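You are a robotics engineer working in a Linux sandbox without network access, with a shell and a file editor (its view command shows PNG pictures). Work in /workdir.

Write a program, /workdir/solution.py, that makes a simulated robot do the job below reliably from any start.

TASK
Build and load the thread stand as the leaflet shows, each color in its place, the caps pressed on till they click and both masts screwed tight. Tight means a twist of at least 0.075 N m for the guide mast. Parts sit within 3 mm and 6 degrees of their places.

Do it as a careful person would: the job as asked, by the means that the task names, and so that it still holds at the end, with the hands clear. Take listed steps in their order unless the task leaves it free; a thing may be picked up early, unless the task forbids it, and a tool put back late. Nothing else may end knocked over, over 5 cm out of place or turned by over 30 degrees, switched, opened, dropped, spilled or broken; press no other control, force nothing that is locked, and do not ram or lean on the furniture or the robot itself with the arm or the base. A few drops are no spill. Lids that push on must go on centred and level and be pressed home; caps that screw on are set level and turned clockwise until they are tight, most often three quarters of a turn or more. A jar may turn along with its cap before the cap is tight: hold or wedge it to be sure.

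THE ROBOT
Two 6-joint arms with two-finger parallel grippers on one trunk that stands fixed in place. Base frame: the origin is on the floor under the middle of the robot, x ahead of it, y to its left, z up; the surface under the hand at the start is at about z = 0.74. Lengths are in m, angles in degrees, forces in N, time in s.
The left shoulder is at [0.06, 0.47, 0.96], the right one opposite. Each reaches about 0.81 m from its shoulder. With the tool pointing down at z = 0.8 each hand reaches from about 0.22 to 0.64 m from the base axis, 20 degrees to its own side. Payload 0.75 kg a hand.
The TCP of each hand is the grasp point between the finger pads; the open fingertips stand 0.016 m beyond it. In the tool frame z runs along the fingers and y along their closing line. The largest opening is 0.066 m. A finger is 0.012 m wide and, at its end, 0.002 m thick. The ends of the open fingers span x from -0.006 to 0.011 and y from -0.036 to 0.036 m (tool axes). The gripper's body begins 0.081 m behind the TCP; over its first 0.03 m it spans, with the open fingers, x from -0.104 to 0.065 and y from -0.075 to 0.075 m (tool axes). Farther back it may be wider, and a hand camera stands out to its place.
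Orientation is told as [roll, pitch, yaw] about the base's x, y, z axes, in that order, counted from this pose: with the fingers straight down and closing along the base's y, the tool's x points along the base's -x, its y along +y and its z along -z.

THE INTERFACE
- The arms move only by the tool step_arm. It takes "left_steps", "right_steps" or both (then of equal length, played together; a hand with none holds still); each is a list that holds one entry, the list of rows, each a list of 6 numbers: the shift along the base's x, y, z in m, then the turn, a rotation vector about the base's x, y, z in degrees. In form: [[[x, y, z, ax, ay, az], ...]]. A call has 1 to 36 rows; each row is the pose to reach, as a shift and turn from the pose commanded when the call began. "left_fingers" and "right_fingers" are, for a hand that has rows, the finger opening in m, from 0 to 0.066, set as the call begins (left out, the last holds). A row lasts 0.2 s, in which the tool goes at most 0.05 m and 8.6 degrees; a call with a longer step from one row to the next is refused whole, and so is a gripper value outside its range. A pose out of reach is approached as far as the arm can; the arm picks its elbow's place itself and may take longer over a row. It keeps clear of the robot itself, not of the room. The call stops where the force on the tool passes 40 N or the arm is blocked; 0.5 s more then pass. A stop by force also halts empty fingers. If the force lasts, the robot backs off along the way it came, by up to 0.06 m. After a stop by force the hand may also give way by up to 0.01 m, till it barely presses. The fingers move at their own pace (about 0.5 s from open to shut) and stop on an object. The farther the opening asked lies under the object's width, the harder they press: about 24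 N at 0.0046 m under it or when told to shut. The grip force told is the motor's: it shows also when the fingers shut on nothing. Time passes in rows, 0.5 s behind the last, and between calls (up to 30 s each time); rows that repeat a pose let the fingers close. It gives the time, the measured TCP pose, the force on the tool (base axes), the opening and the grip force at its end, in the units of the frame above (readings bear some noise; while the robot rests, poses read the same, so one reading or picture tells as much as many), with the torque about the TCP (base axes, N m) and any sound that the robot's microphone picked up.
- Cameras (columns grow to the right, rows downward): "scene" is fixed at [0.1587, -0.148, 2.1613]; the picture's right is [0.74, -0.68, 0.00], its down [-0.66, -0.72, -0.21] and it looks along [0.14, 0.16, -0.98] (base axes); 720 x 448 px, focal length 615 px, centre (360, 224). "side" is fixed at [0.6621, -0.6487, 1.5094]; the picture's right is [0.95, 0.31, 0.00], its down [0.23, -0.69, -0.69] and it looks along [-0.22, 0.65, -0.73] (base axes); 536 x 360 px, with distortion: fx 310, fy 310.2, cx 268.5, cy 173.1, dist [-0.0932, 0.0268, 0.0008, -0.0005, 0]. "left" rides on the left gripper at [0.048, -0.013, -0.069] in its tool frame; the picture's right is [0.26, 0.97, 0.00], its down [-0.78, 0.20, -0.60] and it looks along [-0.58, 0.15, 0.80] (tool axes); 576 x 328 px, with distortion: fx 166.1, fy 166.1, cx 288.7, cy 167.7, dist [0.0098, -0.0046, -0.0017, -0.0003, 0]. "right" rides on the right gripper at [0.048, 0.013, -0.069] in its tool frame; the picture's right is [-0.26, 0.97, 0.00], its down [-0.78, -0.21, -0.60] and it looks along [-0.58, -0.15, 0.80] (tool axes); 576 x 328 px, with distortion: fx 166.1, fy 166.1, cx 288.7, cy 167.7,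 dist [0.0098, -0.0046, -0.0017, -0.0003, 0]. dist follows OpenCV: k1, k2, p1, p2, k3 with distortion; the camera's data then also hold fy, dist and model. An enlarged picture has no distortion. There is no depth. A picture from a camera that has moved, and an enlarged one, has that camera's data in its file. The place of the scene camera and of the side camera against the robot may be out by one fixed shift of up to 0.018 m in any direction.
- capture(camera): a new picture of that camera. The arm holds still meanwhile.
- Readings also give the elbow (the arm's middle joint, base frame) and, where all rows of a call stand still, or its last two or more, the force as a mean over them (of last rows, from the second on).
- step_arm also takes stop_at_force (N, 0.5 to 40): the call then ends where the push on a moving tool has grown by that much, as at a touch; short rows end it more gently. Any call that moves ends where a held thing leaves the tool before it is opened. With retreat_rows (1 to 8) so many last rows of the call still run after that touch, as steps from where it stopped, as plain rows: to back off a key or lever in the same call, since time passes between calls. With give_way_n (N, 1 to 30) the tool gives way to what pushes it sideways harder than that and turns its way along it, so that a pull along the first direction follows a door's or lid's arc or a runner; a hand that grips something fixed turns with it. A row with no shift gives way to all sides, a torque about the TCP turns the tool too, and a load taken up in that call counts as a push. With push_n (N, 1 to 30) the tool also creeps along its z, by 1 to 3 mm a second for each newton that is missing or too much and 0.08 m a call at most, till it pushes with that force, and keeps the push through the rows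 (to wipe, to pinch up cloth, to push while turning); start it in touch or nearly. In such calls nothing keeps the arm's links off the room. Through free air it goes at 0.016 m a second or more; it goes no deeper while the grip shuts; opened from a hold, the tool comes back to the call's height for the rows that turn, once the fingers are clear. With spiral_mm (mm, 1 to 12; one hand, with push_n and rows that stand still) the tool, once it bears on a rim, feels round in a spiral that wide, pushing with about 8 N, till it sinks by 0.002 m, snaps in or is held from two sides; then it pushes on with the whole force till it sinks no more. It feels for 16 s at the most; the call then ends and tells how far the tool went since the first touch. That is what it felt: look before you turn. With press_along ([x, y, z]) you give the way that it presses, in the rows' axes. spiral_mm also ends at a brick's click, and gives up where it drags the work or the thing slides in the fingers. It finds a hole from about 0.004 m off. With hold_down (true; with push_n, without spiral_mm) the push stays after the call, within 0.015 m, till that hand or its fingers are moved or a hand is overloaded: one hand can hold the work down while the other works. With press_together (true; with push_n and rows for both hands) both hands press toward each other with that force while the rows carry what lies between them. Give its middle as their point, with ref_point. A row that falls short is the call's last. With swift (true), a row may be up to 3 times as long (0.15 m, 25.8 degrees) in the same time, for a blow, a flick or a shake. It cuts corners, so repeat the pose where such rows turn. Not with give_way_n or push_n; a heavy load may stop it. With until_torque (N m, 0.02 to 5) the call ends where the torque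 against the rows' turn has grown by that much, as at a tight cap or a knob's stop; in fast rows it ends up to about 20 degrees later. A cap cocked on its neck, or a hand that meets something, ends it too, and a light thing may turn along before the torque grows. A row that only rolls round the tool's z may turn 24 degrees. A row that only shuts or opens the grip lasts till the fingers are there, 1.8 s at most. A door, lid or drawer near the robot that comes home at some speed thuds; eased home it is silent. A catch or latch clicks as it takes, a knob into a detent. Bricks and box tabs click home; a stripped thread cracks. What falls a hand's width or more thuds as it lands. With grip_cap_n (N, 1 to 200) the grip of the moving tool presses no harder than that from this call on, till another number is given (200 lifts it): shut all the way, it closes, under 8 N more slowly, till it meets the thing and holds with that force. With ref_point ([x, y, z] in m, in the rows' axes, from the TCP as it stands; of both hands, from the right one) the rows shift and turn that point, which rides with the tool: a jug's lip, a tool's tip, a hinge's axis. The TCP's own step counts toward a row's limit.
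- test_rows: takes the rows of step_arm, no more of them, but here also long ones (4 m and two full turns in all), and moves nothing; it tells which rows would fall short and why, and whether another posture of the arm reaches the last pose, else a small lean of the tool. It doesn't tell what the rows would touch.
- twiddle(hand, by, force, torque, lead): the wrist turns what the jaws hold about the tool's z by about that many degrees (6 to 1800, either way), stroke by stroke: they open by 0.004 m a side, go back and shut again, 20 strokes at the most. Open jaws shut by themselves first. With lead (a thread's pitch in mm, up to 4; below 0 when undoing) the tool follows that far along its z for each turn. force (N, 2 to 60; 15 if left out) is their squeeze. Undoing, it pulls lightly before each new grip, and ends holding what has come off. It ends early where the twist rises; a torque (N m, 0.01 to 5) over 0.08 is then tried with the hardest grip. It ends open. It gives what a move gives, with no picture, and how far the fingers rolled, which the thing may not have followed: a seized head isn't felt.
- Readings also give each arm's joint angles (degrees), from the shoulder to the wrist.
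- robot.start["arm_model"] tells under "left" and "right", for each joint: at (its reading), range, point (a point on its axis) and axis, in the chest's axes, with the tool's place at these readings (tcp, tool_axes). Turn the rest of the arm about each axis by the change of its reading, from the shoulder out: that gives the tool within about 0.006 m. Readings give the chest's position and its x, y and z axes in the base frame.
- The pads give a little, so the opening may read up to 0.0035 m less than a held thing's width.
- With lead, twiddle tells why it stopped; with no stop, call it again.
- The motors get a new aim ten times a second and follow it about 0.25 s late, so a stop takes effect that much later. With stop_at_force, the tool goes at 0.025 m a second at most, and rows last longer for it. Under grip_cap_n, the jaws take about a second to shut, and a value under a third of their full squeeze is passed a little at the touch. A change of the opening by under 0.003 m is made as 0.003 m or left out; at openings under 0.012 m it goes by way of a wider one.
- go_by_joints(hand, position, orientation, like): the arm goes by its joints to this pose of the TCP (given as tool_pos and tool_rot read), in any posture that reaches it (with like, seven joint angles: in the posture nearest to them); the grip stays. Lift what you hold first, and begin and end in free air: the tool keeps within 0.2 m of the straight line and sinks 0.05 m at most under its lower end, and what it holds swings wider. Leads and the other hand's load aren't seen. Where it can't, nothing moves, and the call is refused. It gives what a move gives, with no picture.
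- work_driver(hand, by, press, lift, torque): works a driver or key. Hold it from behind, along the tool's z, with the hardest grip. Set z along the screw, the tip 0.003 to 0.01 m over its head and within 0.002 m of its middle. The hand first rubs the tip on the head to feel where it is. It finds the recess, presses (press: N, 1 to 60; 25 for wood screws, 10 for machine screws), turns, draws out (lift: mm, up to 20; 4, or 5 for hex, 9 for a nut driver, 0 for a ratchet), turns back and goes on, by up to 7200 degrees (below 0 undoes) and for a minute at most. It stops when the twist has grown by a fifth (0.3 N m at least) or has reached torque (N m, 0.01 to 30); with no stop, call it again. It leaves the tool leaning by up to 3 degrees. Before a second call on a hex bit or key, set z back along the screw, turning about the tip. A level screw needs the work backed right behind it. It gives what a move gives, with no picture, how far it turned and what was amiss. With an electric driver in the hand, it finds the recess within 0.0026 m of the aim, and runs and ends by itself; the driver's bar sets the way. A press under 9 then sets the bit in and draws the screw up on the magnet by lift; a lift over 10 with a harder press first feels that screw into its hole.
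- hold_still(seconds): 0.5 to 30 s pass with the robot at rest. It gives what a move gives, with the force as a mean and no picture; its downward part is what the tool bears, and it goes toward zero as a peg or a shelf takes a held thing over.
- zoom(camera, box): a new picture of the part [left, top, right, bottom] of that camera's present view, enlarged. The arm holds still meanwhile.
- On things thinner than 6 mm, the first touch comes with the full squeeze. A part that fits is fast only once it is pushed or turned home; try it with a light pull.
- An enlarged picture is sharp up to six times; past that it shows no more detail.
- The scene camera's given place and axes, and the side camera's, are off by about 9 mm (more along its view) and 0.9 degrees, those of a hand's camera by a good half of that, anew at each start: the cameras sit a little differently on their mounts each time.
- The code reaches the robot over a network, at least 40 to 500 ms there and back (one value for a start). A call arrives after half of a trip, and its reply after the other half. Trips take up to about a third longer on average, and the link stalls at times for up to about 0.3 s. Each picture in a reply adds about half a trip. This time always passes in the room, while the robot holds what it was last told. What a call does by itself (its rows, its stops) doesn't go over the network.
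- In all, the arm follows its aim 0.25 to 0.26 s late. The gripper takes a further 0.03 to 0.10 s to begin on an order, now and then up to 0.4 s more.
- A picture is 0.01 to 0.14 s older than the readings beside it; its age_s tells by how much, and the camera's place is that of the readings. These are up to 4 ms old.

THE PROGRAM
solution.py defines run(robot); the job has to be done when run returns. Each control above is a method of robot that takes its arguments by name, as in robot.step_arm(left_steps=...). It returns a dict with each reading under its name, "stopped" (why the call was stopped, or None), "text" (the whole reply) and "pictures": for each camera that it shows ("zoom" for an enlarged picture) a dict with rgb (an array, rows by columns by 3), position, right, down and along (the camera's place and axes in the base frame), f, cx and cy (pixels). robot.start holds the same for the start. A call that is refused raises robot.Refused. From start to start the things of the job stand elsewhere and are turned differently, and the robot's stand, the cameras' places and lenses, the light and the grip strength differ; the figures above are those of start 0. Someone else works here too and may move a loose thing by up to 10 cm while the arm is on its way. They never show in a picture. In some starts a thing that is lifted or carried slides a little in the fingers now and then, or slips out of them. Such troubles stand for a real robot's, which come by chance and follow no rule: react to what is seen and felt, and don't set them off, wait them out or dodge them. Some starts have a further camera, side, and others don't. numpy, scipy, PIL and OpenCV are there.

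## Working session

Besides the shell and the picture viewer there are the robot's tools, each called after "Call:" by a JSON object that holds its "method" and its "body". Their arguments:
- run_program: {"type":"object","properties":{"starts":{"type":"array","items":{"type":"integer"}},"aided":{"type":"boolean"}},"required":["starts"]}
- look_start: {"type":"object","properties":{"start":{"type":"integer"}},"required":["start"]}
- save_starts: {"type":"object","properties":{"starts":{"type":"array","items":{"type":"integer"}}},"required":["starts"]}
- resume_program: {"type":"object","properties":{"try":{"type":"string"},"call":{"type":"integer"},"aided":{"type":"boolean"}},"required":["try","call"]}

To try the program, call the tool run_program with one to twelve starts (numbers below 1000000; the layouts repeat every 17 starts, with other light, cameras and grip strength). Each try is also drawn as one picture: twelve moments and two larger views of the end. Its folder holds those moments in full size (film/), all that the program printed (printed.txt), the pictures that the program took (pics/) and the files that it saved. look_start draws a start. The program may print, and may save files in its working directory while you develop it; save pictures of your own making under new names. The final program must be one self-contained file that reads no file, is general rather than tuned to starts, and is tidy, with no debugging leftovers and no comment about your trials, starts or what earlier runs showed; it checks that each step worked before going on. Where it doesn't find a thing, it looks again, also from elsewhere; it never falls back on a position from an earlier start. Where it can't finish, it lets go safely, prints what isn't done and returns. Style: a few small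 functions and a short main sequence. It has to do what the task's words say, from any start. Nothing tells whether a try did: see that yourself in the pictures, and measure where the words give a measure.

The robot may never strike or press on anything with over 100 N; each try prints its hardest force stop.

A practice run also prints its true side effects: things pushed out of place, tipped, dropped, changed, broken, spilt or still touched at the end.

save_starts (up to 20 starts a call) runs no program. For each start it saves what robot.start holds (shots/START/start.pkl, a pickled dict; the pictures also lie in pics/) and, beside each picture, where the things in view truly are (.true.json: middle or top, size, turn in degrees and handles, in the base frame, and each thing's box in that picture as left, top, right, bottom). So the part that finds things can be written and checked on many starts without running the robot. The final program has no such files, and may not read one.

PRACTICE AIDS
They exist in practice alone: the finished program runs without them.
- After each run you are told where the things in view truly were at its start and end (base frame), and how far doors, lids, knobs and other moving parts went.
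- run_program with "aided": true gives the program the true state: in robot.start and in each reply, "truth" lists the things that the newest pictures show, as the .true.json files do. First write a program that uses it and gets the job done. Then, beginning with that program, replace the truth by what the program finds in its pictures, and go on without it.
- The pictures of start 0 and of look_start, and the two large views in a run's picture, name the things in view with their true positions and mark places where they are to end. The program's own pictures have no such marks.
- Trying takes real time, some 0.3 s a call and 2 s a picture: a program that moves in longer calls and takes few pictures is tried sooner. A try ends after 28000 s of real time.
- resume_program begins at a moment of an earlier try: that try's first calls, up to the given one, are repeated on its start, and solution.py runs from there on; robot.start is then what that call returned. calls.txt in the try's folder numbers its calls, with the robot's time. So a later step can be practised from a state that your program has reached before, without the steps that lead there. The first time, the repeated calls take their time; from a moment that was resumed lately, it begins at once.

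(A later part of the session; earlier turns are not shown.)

```bash
cd /workdir; cat dev/mont.py; R=runs/038_start80; grep -n "see .*cone_pin" $R/trace.txt | sed -n 12,32p | cut -c1-100; python dev/mont.py /tmp/m.jpg 3 1.0 $R/see_0058.jpg $R/see_0061.jpg $R/see_0064.jpg $R/see_0067.jpg $R/see_0079.jpg $R/see_0085.jpg; python -c "
import cv2; print(cv2.imread('/tmp/m.jpg').shape)"
```

```text
import sys
from PIL import Image
# mont.py out cols scale files...
out,cols,scale=sys.argv[1],int(sys.argv[2]),float(sys.argv[3])
ims=[Image.open(f).convert('RGB') for f in sys.argv[4:]]
ims=[i.resize((int(i.width*scale),int(i.height*scale)),Image.LANCZOS) for i in ims]
w=max(i.width for i in ims);h=max(i.height for i in ims)
rows=(len(ims)+cols-1)//cols
M=Image.new('RGB',(w*cols,h*rows))
for k,i in enumerate(ims): M.paste(i,((k%cols)*w,(k//cols)*h))
M.save(out)
86:   see 58 #86 r cone_pin n86 sh 0.65 sur 0.8 d[0.1 -0.1 -0.2] r[-0.0 0.1 0.6]
92:   see 61 #89 r cone_pin n85 sh 0.60 sur 2.0 d[-2.3 0.3 0.0] r[0.3 1.9 0.8] MOVED 18
96:   see 64 #93 r cone_pin n87 sh 0.68 sur 1.2 d[-0.4 -0.1 0.0] r[0.1 0.9 3.0]
101:   see 67 #96 r cone_pin n81 sh 0.65 sur 1.2 d[-0.9 0.1 0.1] r[0.2 1.0 0.2]
105:   see 70 #100 r cone_pin n88 sh 0.74 sur 1.5 d[-1.3 0.2 0.0] r[0.3 1.3 0.7]
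109:   see 73 #103 r cone_pin n88 sh 0.70 sur 1.1 d[-0.9 0.2 -0.0] r[0.3 1.0 -0.1]
113:   see 76 #106 r cone_pin n88 sh 0.69 sur 0.7 d[-0.8 0.2 0.1] r[0.2 0.7 0.1]
118:   see 79 #109 r cone_pin n82 sh 0.63 sur 1.8 d[-1.6 0.3 0.2] r[0.3 1.5 0.9]
122:   see 82 #113 r cone_pin n89 sh 0.64 sur 1.7 d[-1.7 0.4 0.2] r[0.4 1.6 0.4]
128:   see 85 #116 r cone_pin n88 sh 0.64 sur 1.4 d[-1.1 0.2 0.2] r[0.3 1.1 0.3]
132:   see 88 #120 r cone_pin n88 sh 0.72 sur 1.3 d[-1.2 0.3 0.2] r[0.3 1.2 0.2]
138:   see 91 #123 r cone_pin n88 sh 0.64 sur 1.4 d[-1.3 0.3 0.2] r[0.3 1.2 0.1]
142:   see 94 #127 r cone_pin n89 sh 0.69 sur 1.5 d[-1.3 0.3 0.2] r[0.3 1.3 0.2]
147:   see 97 #130 r cone_pin n88 sh 0.66 sur 1.4 d[-1.5 0.4 0.2] r[0.4 1.3 0.0]
170:   see 117 #148 r cone_pin n90 sh 0.82 sur 2.5 d[-3.1 1.1 0.3] r[0.7 2.2 -0.4] MOVED 15
173:   see 120 #151 r cone_pin n89 sh 0.81 sur 1.1 d[-0.8 0.1 0.1] r[0.2 0.7 0.0]
177:   see 123 #154 r cone_pin n89 sh 0.80 sur 0.8 d[-0.5 0.1 0.0] r[0.2 0.5 0.2]
182:   see 126 #157 r cone_pin n82 sh 0.77 sur 0.5 d[0.0 0.0 0.2] r[0.1 0.1 -0.4]
186:   see 129 #161 r cone_pin n91 sh 0.84 sur 1.2 d[-1.4 0.5 0.2] r[0.4 1.1 -0.3]
191:   see 132 #164 r cone_pin n78 sh 0.77 sur 0.7 d[-0.8 0.2 0.1] r[0.2 0.6 0.1]
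196:   see 135 #169 r cone_pin n88 sh 0.78 sur 0.7 d[-0.1 -0.1 -1.4] r[-0.0 0.2 -0.0]
(652, 1728, 3)
```

View /tmp/m.jpg

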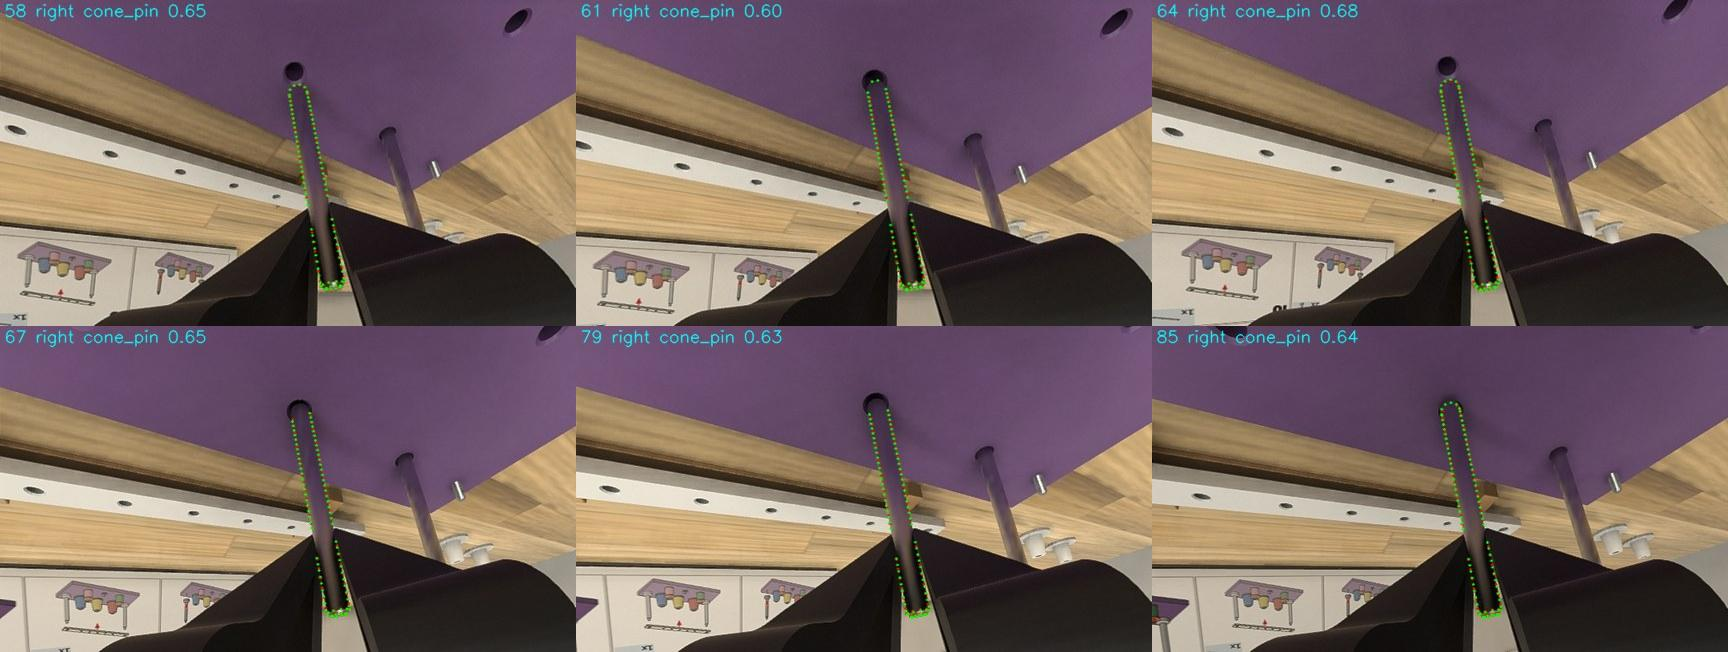

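```bash
cd /workdir; for s in 79 84 87 89; do echo == $s; awk '/== leg bobbin/{p=1} p' runs/038_start$s/trace.txt | grep -E "leg|over|read|seen|down|Trying|rethink| left | at |grip|MOVED" | head -34 | cut -c1-110; done
```

```text
== 79
#452 == leg bobbin right cost 1.5 goal  t743
#459 at [-1.5 -2.1 0.8]
#460 grip bobbin 19.6
#462 == leg bobbin right cost 0.9 goal held t760
#470 over [0.8 -0.8 27.8]
#471 read [0.8 0.6 16.0] [-8.8 -11.4 9.5]
   see 364 #473 r bobbin n210 sh 0.72 sur 1.5 d[0.1 -0.1 0.0] r[-1.2 0.3 -0.1] MOVED 6
#473 seen [0.7 0.6 15.8] entry 18
#477 over [-0.6 0.9 30.6]
#478 read [0.8 0.4 15.5] [-2.6 0.4 8.5]
   rethink bobbin d[-0.1 -0.4 0.2] r[-2.7 0.9 0.3] sh 0.73 -> 0.69 merit x1.02
   see 370 #480 r bobbin n218 sh 0.73 sur 2.6 d[-0.1 -0.3 0.1] r[-2.5 0.8 0.1] MOVED 35
#480 seen [0.4 0.1 15.4] entry 18
#484 over [2.7 0.6 31.2]
#485 read [1.6 0.7 15.9] [-11.0 -14.7 11.0]
   see 376 #487 r bobbin n229 sh 0.72 sur 1.7 d[-0.1 -0.4 0.2] r[-1.6 0.5 0.2] MOVED 11
#487 seen [1.0 0.7 15.7] entry 18
#491 over [-0.7 -0.7 31.0]
#492 read [-0.3 0.7 15.1] [-7.5 -10.8 10.7]
#494 seen [-0.4 0.6 14.8] entry 18
#498 over [3.6 0.7 31.8]
#499 read [3.7 3.5 17.0] [-3.5 -6.9 7.3]
#501 seen [3.7 3.3 16.6] entry 18
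#505 over [-2.7 -0.1 29.9]
#506 read [-1.2 -0.0 13.5] [2.0 -1.0 4.1]
#508 seen [-1.4 0.1 13.4] entry 18
#509 down [-1.6 0.0 10.3] [2.4 -1.1 4.3]
#513 left bobbin [-0.2 -0.0 0.4] tilt [-0.4 0.1]
    pickle.dump(dict(world={**w.__dict__, 'things': things}, slack=rig.slack, lens=rig.lens, reading={k: v for
== 84
#497 == leg bobbin right cost 1.5 goal  t903
#504 at [-0.5 -0.0 0.2]
#505 grip bobbin 19.3
#507 == leg bobbin right cost 0.8 goal held t922
#515 over [-0.4 -0.2 27.8]
#516 read [1.3 0.3 15.2] [-12.0 -9.6 11.1]
   rethink bobbin d[-0.6 -0.5 0.3] r[-3.0 4.3 1.6] sh 0.68 -> 0.71 merit x1.44
#518 seen [0.4 0.4 15.2] entry 18
#522 over [-0.8 -1.5 28.7]
#525 over [0.5 1.2 26.2]
#526 read [1.4 1.3 15.8] [-4.1 -1.9 12.0]
   rethink bobbin d[-0.3 -0.3 0.2] r[-1.4 2.2 0.8] sh 0.68 -> 0.73 merit x1.17
   see 394 #528 r bobbin n227 sh 0.68 sur 2.5 d[-0.3 -0.2 0.1] r[-1.2 1.9 0.4] MOVED 33
#528 seen [0.8 0.9 15.5] entry 18
#532 over [2.0 -1.4 28.1]
#533 read [2.0 0.7 15.5] [-10.7 -12.1 12.5]
   rethink bobbin d[-0.5 -0.3 0.3] r[-1.6 2.7 0.5] sh 0.65 -> 0.67 merit x1.19
   see 400 #535 r bobbin n221 sh 0.65 sur 3.0 d[-0.4 -0.3 0.2] r[-1.5 2.6 0.2] MOVED 56
#535 seen [1.4 0.6 15.7] entry 18
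#539 over [-2.2 -1.9 27.1]
#542 over [-1.4 1.3 26.7]
#543 read [0.6 1.0 15.3] [-10.6 -6.6 11.9]
   rethink bobbin d[-0.1 -0.1 0.1] r[-0.7 1.1 0.4] sh 0.72 -> 0.75 merit x1.04
   see 409 #545 r bobbin n215 sh 0.72 sur 1.4 d[0.0 -0.0 0.1] r[-0.6 1.0 0.2] MOVED 5
#545 seen [0.6 0.8 15.2] entry 18
#549 over [3.2 -1.0 28.1]
#550 read [4.9 2.0 16.7] [-7.6 -8.2 9.0]
#552 seen [4.9 2.1 16.7] entry 18
#556 over [-3.6 0.2 29.2]
#557 read [-1.8 -0.2 10.9] [-4.2 -5.9 4.5]
#559 seen [-1.8 -0.0 10.7] entry 18
#560 down [-1.8 0.3 7.6] [2.8 2.9 4.1]
#564 left bobbin [-0.2 -0.1 0.7] tilt [-0.3 0.2]
    pickle.dump(dict(world={**w.__dict__, 'things': things}, slack=rig.slack, lens=rig.lens, reading={k: v for
== 87
#584 == leg bobbin right cost 1.8 goal  t884
#589 at [0.9 1.1 0.2]
#590 grip bobbin 19.8
#592 == leg bobbin right cost 1.5 goal held t899
#598 over [-0.7 0.0 28.1]
#599 read [1.5 3.1 17.4] [-8.3 -10.2 6.6]
#601 seen [1.5 3.3 17.3] entry 18
#605 over [0.0 -0.5 30.5]
#606 read [1.6 0.4 16.6] [-3.4 -3.6 9.1]
#608 seen [1.7 0.4 16.5] entry 18
#612 over [1.4 1.8 33.1]
#613 read [2.1 5.1 17.1] [-3.7 -5.9 5.0]
#615 seen [2.2 5.2 17.0] entry 18
#619 over [-1.1 1.1 32.7]
#622 over [0.2 -1.5 27.1]
#623 read [0.4 0.7 15.6] [-6.1 -9.8 6.8]
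#625 seen [0.3 0.7 15.6] entry 18
#629 over [3.3 4.2 33.6]
#632 over [1.7 2.2 25.7]
#633 read [2.0 4.9 17.0] [-9.0 -12.5 6.9]
#635 seen [2.0 5.1 16.9] entry 18
   see 514 #639 r bobbin n216 sh 0.68 sur 1.1 d[-0.2 -0.1 0.2] r[-0.4 1.0 -0.1] MOVED 4
#639 over [-3.2 -1.8 28.6]
#642 over [-0.5 -3.6 25.5]
#643 read [-1.0 -1.5 16.2] [-2.1 -2.9 4.1]
#645 seen [-1.2 -1.6 16.2] entry 18
Trying again, as the bobbin does not go in.
   see 523 #657 s block n158 sh 0.70 sur 0.5 d[-0.9 0.9 -0.9] r[0.0 -0.1 0.1] MOVED 17
#659 == leg bobbin right cost 2.6 goal held t968
#666 over [-1.3 1.0 27.5]
#669 over [1.1 -0.7 24.2]
#670 read [-0.2 0.4 14.6] [-1.3 -1.6 8.2]
#672 seen [-0.0 0.4 14.8] entry 18
#676 over [-1.0 0.4 31.9]
== 89
#445 == leg bobbin right cost 2.2 stop  t752
#450 at [0.5 1.0 0.4]
#451 grip bobbin 19.8
#453 == leg bobbin right cost 1.1 stop held t768
#459 over [-0.4 0.6 9.3]
#460 read [0.5 0.7 -0.7] [-3.2 -8.7 6.3]
#461 seen [0.5 0.7 -0.6] entry 0
#464 left bobbin [0.6 1.0 -0.4] tilt [-0.2 0.1]
#464 == leg bobbin right cost 2.8 goal  t788
#471 at [0.0 -0.2 -0.9]
#472 grip bobbin 19.8
#474 == leg bobbin right cost 2.0 goal held t803
#480 over [0.6 -0.8 28.0]
#481 read [0.1 1.1 14.9] [-17.3 -16.6 7.3]
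   rethink bobbin d[-0.1 -0.3 -0.0] r[-2.2 0.9 0.2] sh 0.76 -> 0.74 merit x1.04
   see 365 #483 r bobbin n216 sh 0.76 sur 2.3 d[-0.1 -0.2 -0.0] r[-2.0 0.8 -0.3] MOVED 28
#483 seen [-0.1 0.9 15.0] entry 18
#487 over [2.0 1.0 34.4]
#490 over [-1.8 -2.9 22.4]
#493 over [0.7 1.3 25.8]
#494 read [1.0 2.1 15.6] [2.2 1.9 10.0]
   rethink bobbin d[-0.3 -0.6 0.2] r[-4.1 1.8 0.4] sh 0.77 -> 0.74 merit x1.16
   see 377 #496 r bobbin n211 sh 0.77 sur 4.1 d[-0.2 -0.5 0.1] r[-3.8 1.6 -0.0] MOVED 107
#496 seen [0.8 1.6 15.7] entry 18
   see 380 #500 r bobbin n176 sh 0.75 sur 2.3 d[-0.1 -0.3 0.1] r[-2.2 0.9 0.1] MOVED 16
#500 over [0.1 3.1 32.7]
#503 over [-0.5 0.8 20.7]
#504 read [1.2 1.8 15.9] [0.4 -1.7 7.6]
#506 seen [0.9 1.7 15.9] entry 18
   see 389 #510 r bobbin n186 sh 0.79 sur 1.4 d[-0.1 -0.2 -0.0] r[-1.3 0.5 0.1] MOVED 6
#510 over [0.4 -0.5 32.5]
#511 read [1.0 -0.7 15.1] [1.9 2.2 5.0]
#513 seen [0.9 -0.8 15.0] entry 18
#517 over [1.1 3.6 34.0]
```

```bash
cd /workdir; for s in 78 80 81 84 86 89; do echo == $s; grep -E -B4 -A40 "Trying again, as the (seat or|blue|cap|yellow|right hand|bobbin does not sit)" runs/038_start$s/trace.txt | grep -v -E " s [a-z_]+ n[0-9]+ sh 0.[6-9].*[0-9]\]$" | awk '/== leg/ && seen {print; exit} /Trying/{seen=1} {print}' | cut -c1-120; done
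```

```text
== 78
   see 107 #149 r base n40 sh 0.98 sur 0.4 d[-0.0 0.0 -0.1] r[0.0 0.0 -0.0]
   see 108 #149 r cone_pin n41 sh 0.86 sur 0.9 d[0.4 0.2 -0.7] r[0.5 0.7 0.0]
   rethink seat d[-0.4 -2.6 -3.7] r[2.2 -1.0 -26.9] sh 0.32 -> 0.61 merit x3.40
   see 109 #149 r seat n186 sh 0.64 sur 6.1 d[-0.2 -2.5 0.4] r[3.0 -1.3 -30.0] MOVED 9
Trying again, as the seat or its place is not where it was.
   see 112 #160 s block n119 sh 0.82 sur 0.5 d[-1.0 -1.2 -1.2] r[0.0 0.0 -0.1] MOVED 6
   see 121 #160 s mast n109 sh 0.55 sur 0.5 d[1.5 -0.4 -0.8] r[-0.2 -0.0 -0.0]
   see 122 #160 s mast n106 sh 0.58 sur 0.3 d[0.7 0.5 0.5] r[0.1 -0.1 -0.0]
   see 124 #162 l base n223 sh 0.80 sur 0.5 d[-0.3 0.6 0.5] r[-0.0 -0.0 -0.1]
#162 == leg seat right cost 1.3 goal held t320
== 80
#266 left seat [-0.5 0.1 0.6] tilt [-0.0 0.3]
#266 == leg blue cone right cost 0.6 goal  t458
   see 208 #269 r cone n270 sh 0.02 sur 0.4 d[-0.3 -1.0 -0.2] r[-0.0 -0.0 -0.1]
   see 209 #269 r cone n267 sh 0.02 sur 0.4 d[-0.3 -1.0 -0.4] r[-0.0 -0.0 -0.2]
Trying again, as the blue cone is not where it was.
   see 211 #280 s guide n218 sh 1.00 sur 0.1 d[-0.3 -0.0 0.5] r[0.0 0.0 -0.0]
   see 215 #280 s cone n133 sh 0.04 sur 0.2 d[-0.8 -0.3 -0.2] r[-0.0 0.0 -0.0]
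   see 216 #280 s cone n133 sh 0.04 sur 0.1 d[-0.8 -0.4 -0.2] r[-0.0 0.0 0.0]
   see 218 #280 s cone n125 sh 0.57 sur 1.1 d[-0.5 -0.3 1.1] r[-0.2 0.1 -0.8]
#280 scan cone |135,86,86,69,65
   see 225 #282 l base n216 sh 0.80 sur 0.7 d[-0.0 0.3 0.4] r[0.0 -0.1 0.1]
   see 226 #284 l cone n225 sh 0.86 sur 1.1 d[-0.3 -0.2 0.3] r[-0.2 0.3 -0.9]
#284 == leg blue cone right cost 0.6 goal  t494
== 81
#408 left green reel [0.2 -0.2 1.3] tilt [-0.1 -0.1]
#408 == leg cap right cost 1.4 goal  t788
   see 339 #411 r cap n255 sh 0.00 sur 0.5 d[1.4 1.3 0.1] r[0.0 -0.0 -0.0]
   see 340 #411 r cap n255 sh 0.00 sur 0.5 d[1.4 0.5 0.5] r[-0.0 -0.1 -0.0]
Trying again, as the cap is not where it was.
   see 343 #421 s block n149 sh 0.72 sur 1.4 d[1.0 -0.4 -4.2] r[-0.0 -0.1 -0.1] MOVED 5
   see 344 #421 s cap n72 sh 0.04 sur 0.6 d[-0.5 2.5 -0.0] r[0.0 -0.0 0.0]
   see 345 #421 s cap n72 sh 0.05 sur 0.4 d[-1.1 3.5 -0.0] r[0.0 -0.0 -0.0]
   see 348 #421 s mast n124 sh 0.51 sur 0.3 d[-0.5 -0.8 0.1] r[-0.2 -0.1 -0.1]
#421 scan cap |133,141,135,132,141
   see 351 #423 r base n181 sh 0.83 sur 0.8 d[-0.1 -0.1 0.6] r[-0.1 -0.1 0.0]
   rethink cap d[1.7 -2.2 6.9] r[-115.5 -3.6 -121.8] sh 0.14 -> 0.26 merit x458.84
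   see 352 #425 r cap n107 sh 0.27 sur 4.2 d[7.9 5.5 18.4] r[-2.1 1.9 -2.1]
   see 353 #425 r cap n108 sh 0.15 sur 3.1 d[8.5 6.7 8.0] r[-7.7 0.3 -7.7] MOVED 13
   see 354 #427 r cap n153 sh 0.12 sur 1.7 d[1.8 2.8 1.8] r[4.8 -0.5 4.7]
   see 355 #427 r cap n153 sh 0.13 sur 1.4 d[1.8 2.8 1.9] r[4.9 -0.4 4.9]
   see 356 #429 r cap n95 sh 0.20 sur 2.2 d[-0.0 -3.0 -1.2] r[-6.6 0.9 -6.6]
   see 357 #429 r cap n92 sh 0.28 sur 2.1 d[3.5 -0.6 10.2] r[0.8 -0.2 0.8]
   see 363 #439 s mast n124 sh 0.53 sur 0.2 d[-0.1 -0.2 -0.0] r[-0.2 -0.0 -0.0]
#439 scan cap |136,132,133,133,141
   rethink cap d[4.7 0.1 8.8] r[-112.7 -4.8 -117.8] sh 0.17 -> 0.27 merit x514.21
   see 366 #441 r cap n109 sh 0.27 sur 4.3 d[8.5 5.9 18.9] r[-2.7 1.4 -2.7]
   see 367 #441 r cap n110 sh 0.16 sur 3.2 d[8.4 6.2 7.5] r[-8.7 -0.2 -8.7] MOVED 13
   see 368 #443 r cap n152 sh 0.13 sur 1.8 d[1.5 2.8 2.2] r[4.5 -1.1 4.4]
   see 369 #443 r cap n152 sh 0.13 sur 1.5 d[1.8 2.9 2.3] r[4.5 -1.2 4.5]
   see 370 #445 r cap n95 sh 0.27 sur 1.6 d[0.6 -3.3 -0.3] r[-4.6 0.2 -4.6]
   see 371 #445 r cap n95 sh 0.29 sur 1.8 d[0.7 -3.4 -0.8] r[-7.2 0.2 -7.2]
#455 scan cap |117,77,52,43,53
#455 scan cap |117,77,52,43,53
   see 372 #455 r cap n52 sh 0.56 sur 1.8 d[3.6 -0.0 3.9] r[0.0 0.4 0.0]
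   see 373 #457 r cap n91 sh 0.45 sur 1.0 d[2.7 -0.5 -2.4] r[-0.8 -0.4 -0.8]
   see 374 #457 r cap n91 sh 0.46 sur 0.4 d[2.8 -0.5 -2.8] r[-0.2 -0.2 -0.2]
== 84
#256 == leg yellow cone right cost 0.6 goal  t478
#258 swung left [-0.1 0.2 0.3 -0.2 0.6 0.1]
   see 181 #261 r cone n267 sh 0.02 sur 0.9 d[-0.8 -0.1 -1.1] r[-0.0 0.1 0.2]
   see 182 #261 r cone n266 sh 0.02 sur 1.0 d[-0.8 0.3 -1.3] r[0.0 0.2 0.3]
Trying again, as the yellow cone is not where it was.
   see 189 #271 s cone n118 sh 0.10 sur 1.0 d[2.9 -2.2 -0.2] r[0.0 -0.1 -0.5] MOVED 4
   see 190 #271 s cone n118 sh 0.11 sur 0.9 d[3.4 -3.3 -0.1] r[0.1 -0.3 -0.7] MOVED 5
   see 193 #271 s mast n132 sh 0.51 sur 0.3 d[0.9 0.2 0.4] r[-0.0 -0.0 0.0]
   see 194 #271 s mast n141 sh 0.42 sur 1.2 d[-3.8 -0.4 0.6] r[-0.3 -0.0 -0.0]
#271 scan cone |121,80,70,69,65
   see 197 #273 r base n211 sh 0.86 sur 0.8 d[-0.3 -0.1 0.6] r[-0.0 -0.1 0.1]
   see 198 #276 l cone n221 sh 0.79 sur 2.1 d[-0.6 -2.1 -0.5] r[-0.5 0.6 -9.8]
#276 == leg yellow cone right cost 0.8 goal  t518
== 86
#202 at [1.7 0.8 1.2]
#203 grip blue cone 35.3
#204 TEXT ['stopped in row 6 (right hand): the held thing left the tool; the commanded pose is now the measured one']
   drive #204 r t403 slack [-0.12 -1.66  1.16 -0.63 -0.37  0.73] err [ 0.05 -0.56  0.76 -0.83 -0.62  0.93] F [-6.5 -4.1 
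Trying again, as the right hand was stopped: stopped in row 6 (right hand): the held thing left the tool; the commanded 
   see 152 #217 s cone n130 sh 0.47 sur 1.6 d[2.8 -3.5 -0.2] r[-0.2 -0.1 -3.4] MOVED 138
   see 153 #217 s cone n129 sh 0.49 sur 1.2 d[3.1 -3.1 -0.6] r[-0.0 -0.3 -0.8] MOVED 128
   see 157 #217 s mast n129 sh 0.48 sur 0.6 d[2.4 0.3 -0.8] r[-0.0 0.0 -0.0]
#217 scan cone |125,125,69,65,64,62,58
   see 161 #219 r base n203 sh 0.87 sur 1.0 d[-0.2 0.0 0.9] r[0.0 -0.1 0.0]
   see 162 #221 r cone n226 sh 0.79 sur 0.5 d[-0.7 0.7 1.8] r[0.0 -0.1 0.2]
#221 == leg blue cone right cost 8.0 goal  t427
== 89
   see 436 #584 l base n45 sh 0.77 sur 1.7 d[0.5 -6.2 -0.4] r[-0.0 -0.0 -0.0] MOVED 33
   see 437 #585 l base n79 sh 0.65 sur 1.8 d[0.2 0.0 -0.5] r[-0.0 0.0 0.1]
   see 438 #585 l bobbin n188 sh 0.44 sur 4.3 d[1.9 -1.0 4.4] r[0.7 2.6 -0.0] MOVED 68
#585 left bobbin [0.0 0.0 0.0] tilt [-0.0 0.0]
Trying again, as the bobbin does not sit in its place.
   see 439 #595 s base n296 sh 0.90 sur 2.0 d[-1.3 5.6 3.6] r[-0.0 0.1 0.0] MOVED 54
   see 444 #597 r base n116 sh 0.87 sur 0.6 d[-0.3 0.3 0.4] r[0.0 0.1 -0.1]
   see 445 #599 r bobbin n163 sh 0.86 sur 1.1 d[0.5 -0.5 1.5] r[0.4 0.4 -0.0]
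Traceback (most recent call last):
  File "solution.py", line 1871, in run
    try: main(Spy(robot))
         ~~~~^^^^^^^^^^^^
  File "solution.py", line 1812, in run
    build(rig)
    ~~~~~^^^^^
  File "solution.py", line 1780, in build
    checkpoint(rig, 'masts')  # DEV
    ~~~~~~~~~~^^^^^^^^^^^^^^
  File "solution.py", line 1882, in checkpoint
    pickle.dump(dict(world={**w.__dict__, 'things': things}, slack=rig.slack, lens=rig.lens, reading={k: v for k, v in r
    ~~~~~~~~~~~^^^^^^^^^^^^^^^^^^^^^^^^^^^^^^^^^^^^^^^^^^^^^^^^^^^^^^^^^^^^^^^^^^^^^^^^^^^^^^^^^^^^^^^^^^^^^^^^^^^^^^^^^
_pickle.PicklingError: Can't pickle <class '<run_path>.Thing'>: import of module '<run_path>' failed
```

```bash
cd /workdir; R=runs/038_start81; python dev/mont.py /tmp/m.jpg 3 0.9 $R/see_0352.jpg $R/see_0354.jpg $R/see_0372.jpg $R/see_0373.jpg $R/see_0339.jpg $R/see_0351.jpg; sed -n '/#455 scan cap/,$p' $R/trace.txt | head -24 | cut -c1-110
```

```text
#455 scan cap |117,77,52,43,53
#455 scan cap |117,77,52,43,53
   see 372 #455 r cap n52 sh 0.56 sur 1.8 d[3.6 -0.0 3.9] r[0.0 0.4 0.0]
   see 373 #457 r cap n91 sh 0.45 sur 1.0 d[2.7 -0.5 -2.4] r[-0.8 -0.4 -0.8]
   see 374 #457 r cap n91 sh 0.46 sur 0.4 d[2.8 -0.5 -2.8] r[-0.2 -0.2 -0.2]
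   see 375 #459 r cap n94 sh 0.26 sur 3.5 d[-4.2 -5.2 -0.3] r[-11.0 -0.1 -10.8] MOVED 7
   see 376 #459 r cap n98 sh 0.19 sur 4.0 d[0.5 2.3 5.7] r[8.6 -4.9 8.8]
   see 377 #461 r cap n103 sh 0.18 sur 4.0 d[-0.6 -2.4 3.9] r[-8.8 -5.0 -8.9]
   see 378 #461 r cap n96 sh 0.26 sur 2.6 d[-4.0 3.1 1.9] r[10.6 0.7 10.5]
#471 scan cap |123,70,55,46,56
#471 scan cap |123,70,55,46,56
   see 379 #471 r cap n103 sh 0.72 sur 0.6 d[-0.0 0.0 -2.0] r[0.1 -0.0 0.0]
   see 380 #473 r cap n201 sh 0.82 sur 1.2 d[-1.0 -0.4 1.6] r[-0.2 -0.0 -0.2]
#473 == leg cap right cost 1.7 goal  t910
   see 381 #475 r cap n268 sh 0.89 sur 0.7 d[-1.7 -0.3 -0.4] r[-0.1 0.2 -0.7]
   see 382 #477 r cap n289 sh 0.84 sur 0.4 d[0.1 0.6 0.1] r[0.1 -0.0 -0.3]
#478 at [-0.1 0.3 -1.1]
#479 grip cap 15.0
   see 383 #481 r cap n252 sh 0.81 sur 0.8 d[0.8 -0.1 0.3] r[0.1 -0.1 0.5]
#481 == leg cap right cost 0.7 goal held t930
   see 384 #483 r base n92 sh 0.70 sur 0.6 d[-0.2 -0.3 0.3] r[-0.1 -0.1 -0.2]
   see 385 #484 r base n101 sh 0.82 sur 1.7 d[-0.1 -0.1 0.6] r[0.0 -0.0 -0.1]
   see 386 #484 r spool_pin n28 sh 0.71 sur 0.5 d[0.1 0.0 -0.5] r[-0.0 0.6 -0.0]
   see 387 #484 r reel n99 sh 0.85 sur 1.3 d[-0.4 -0.6 1.1] r[-0.0 0.2 0.0]
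```

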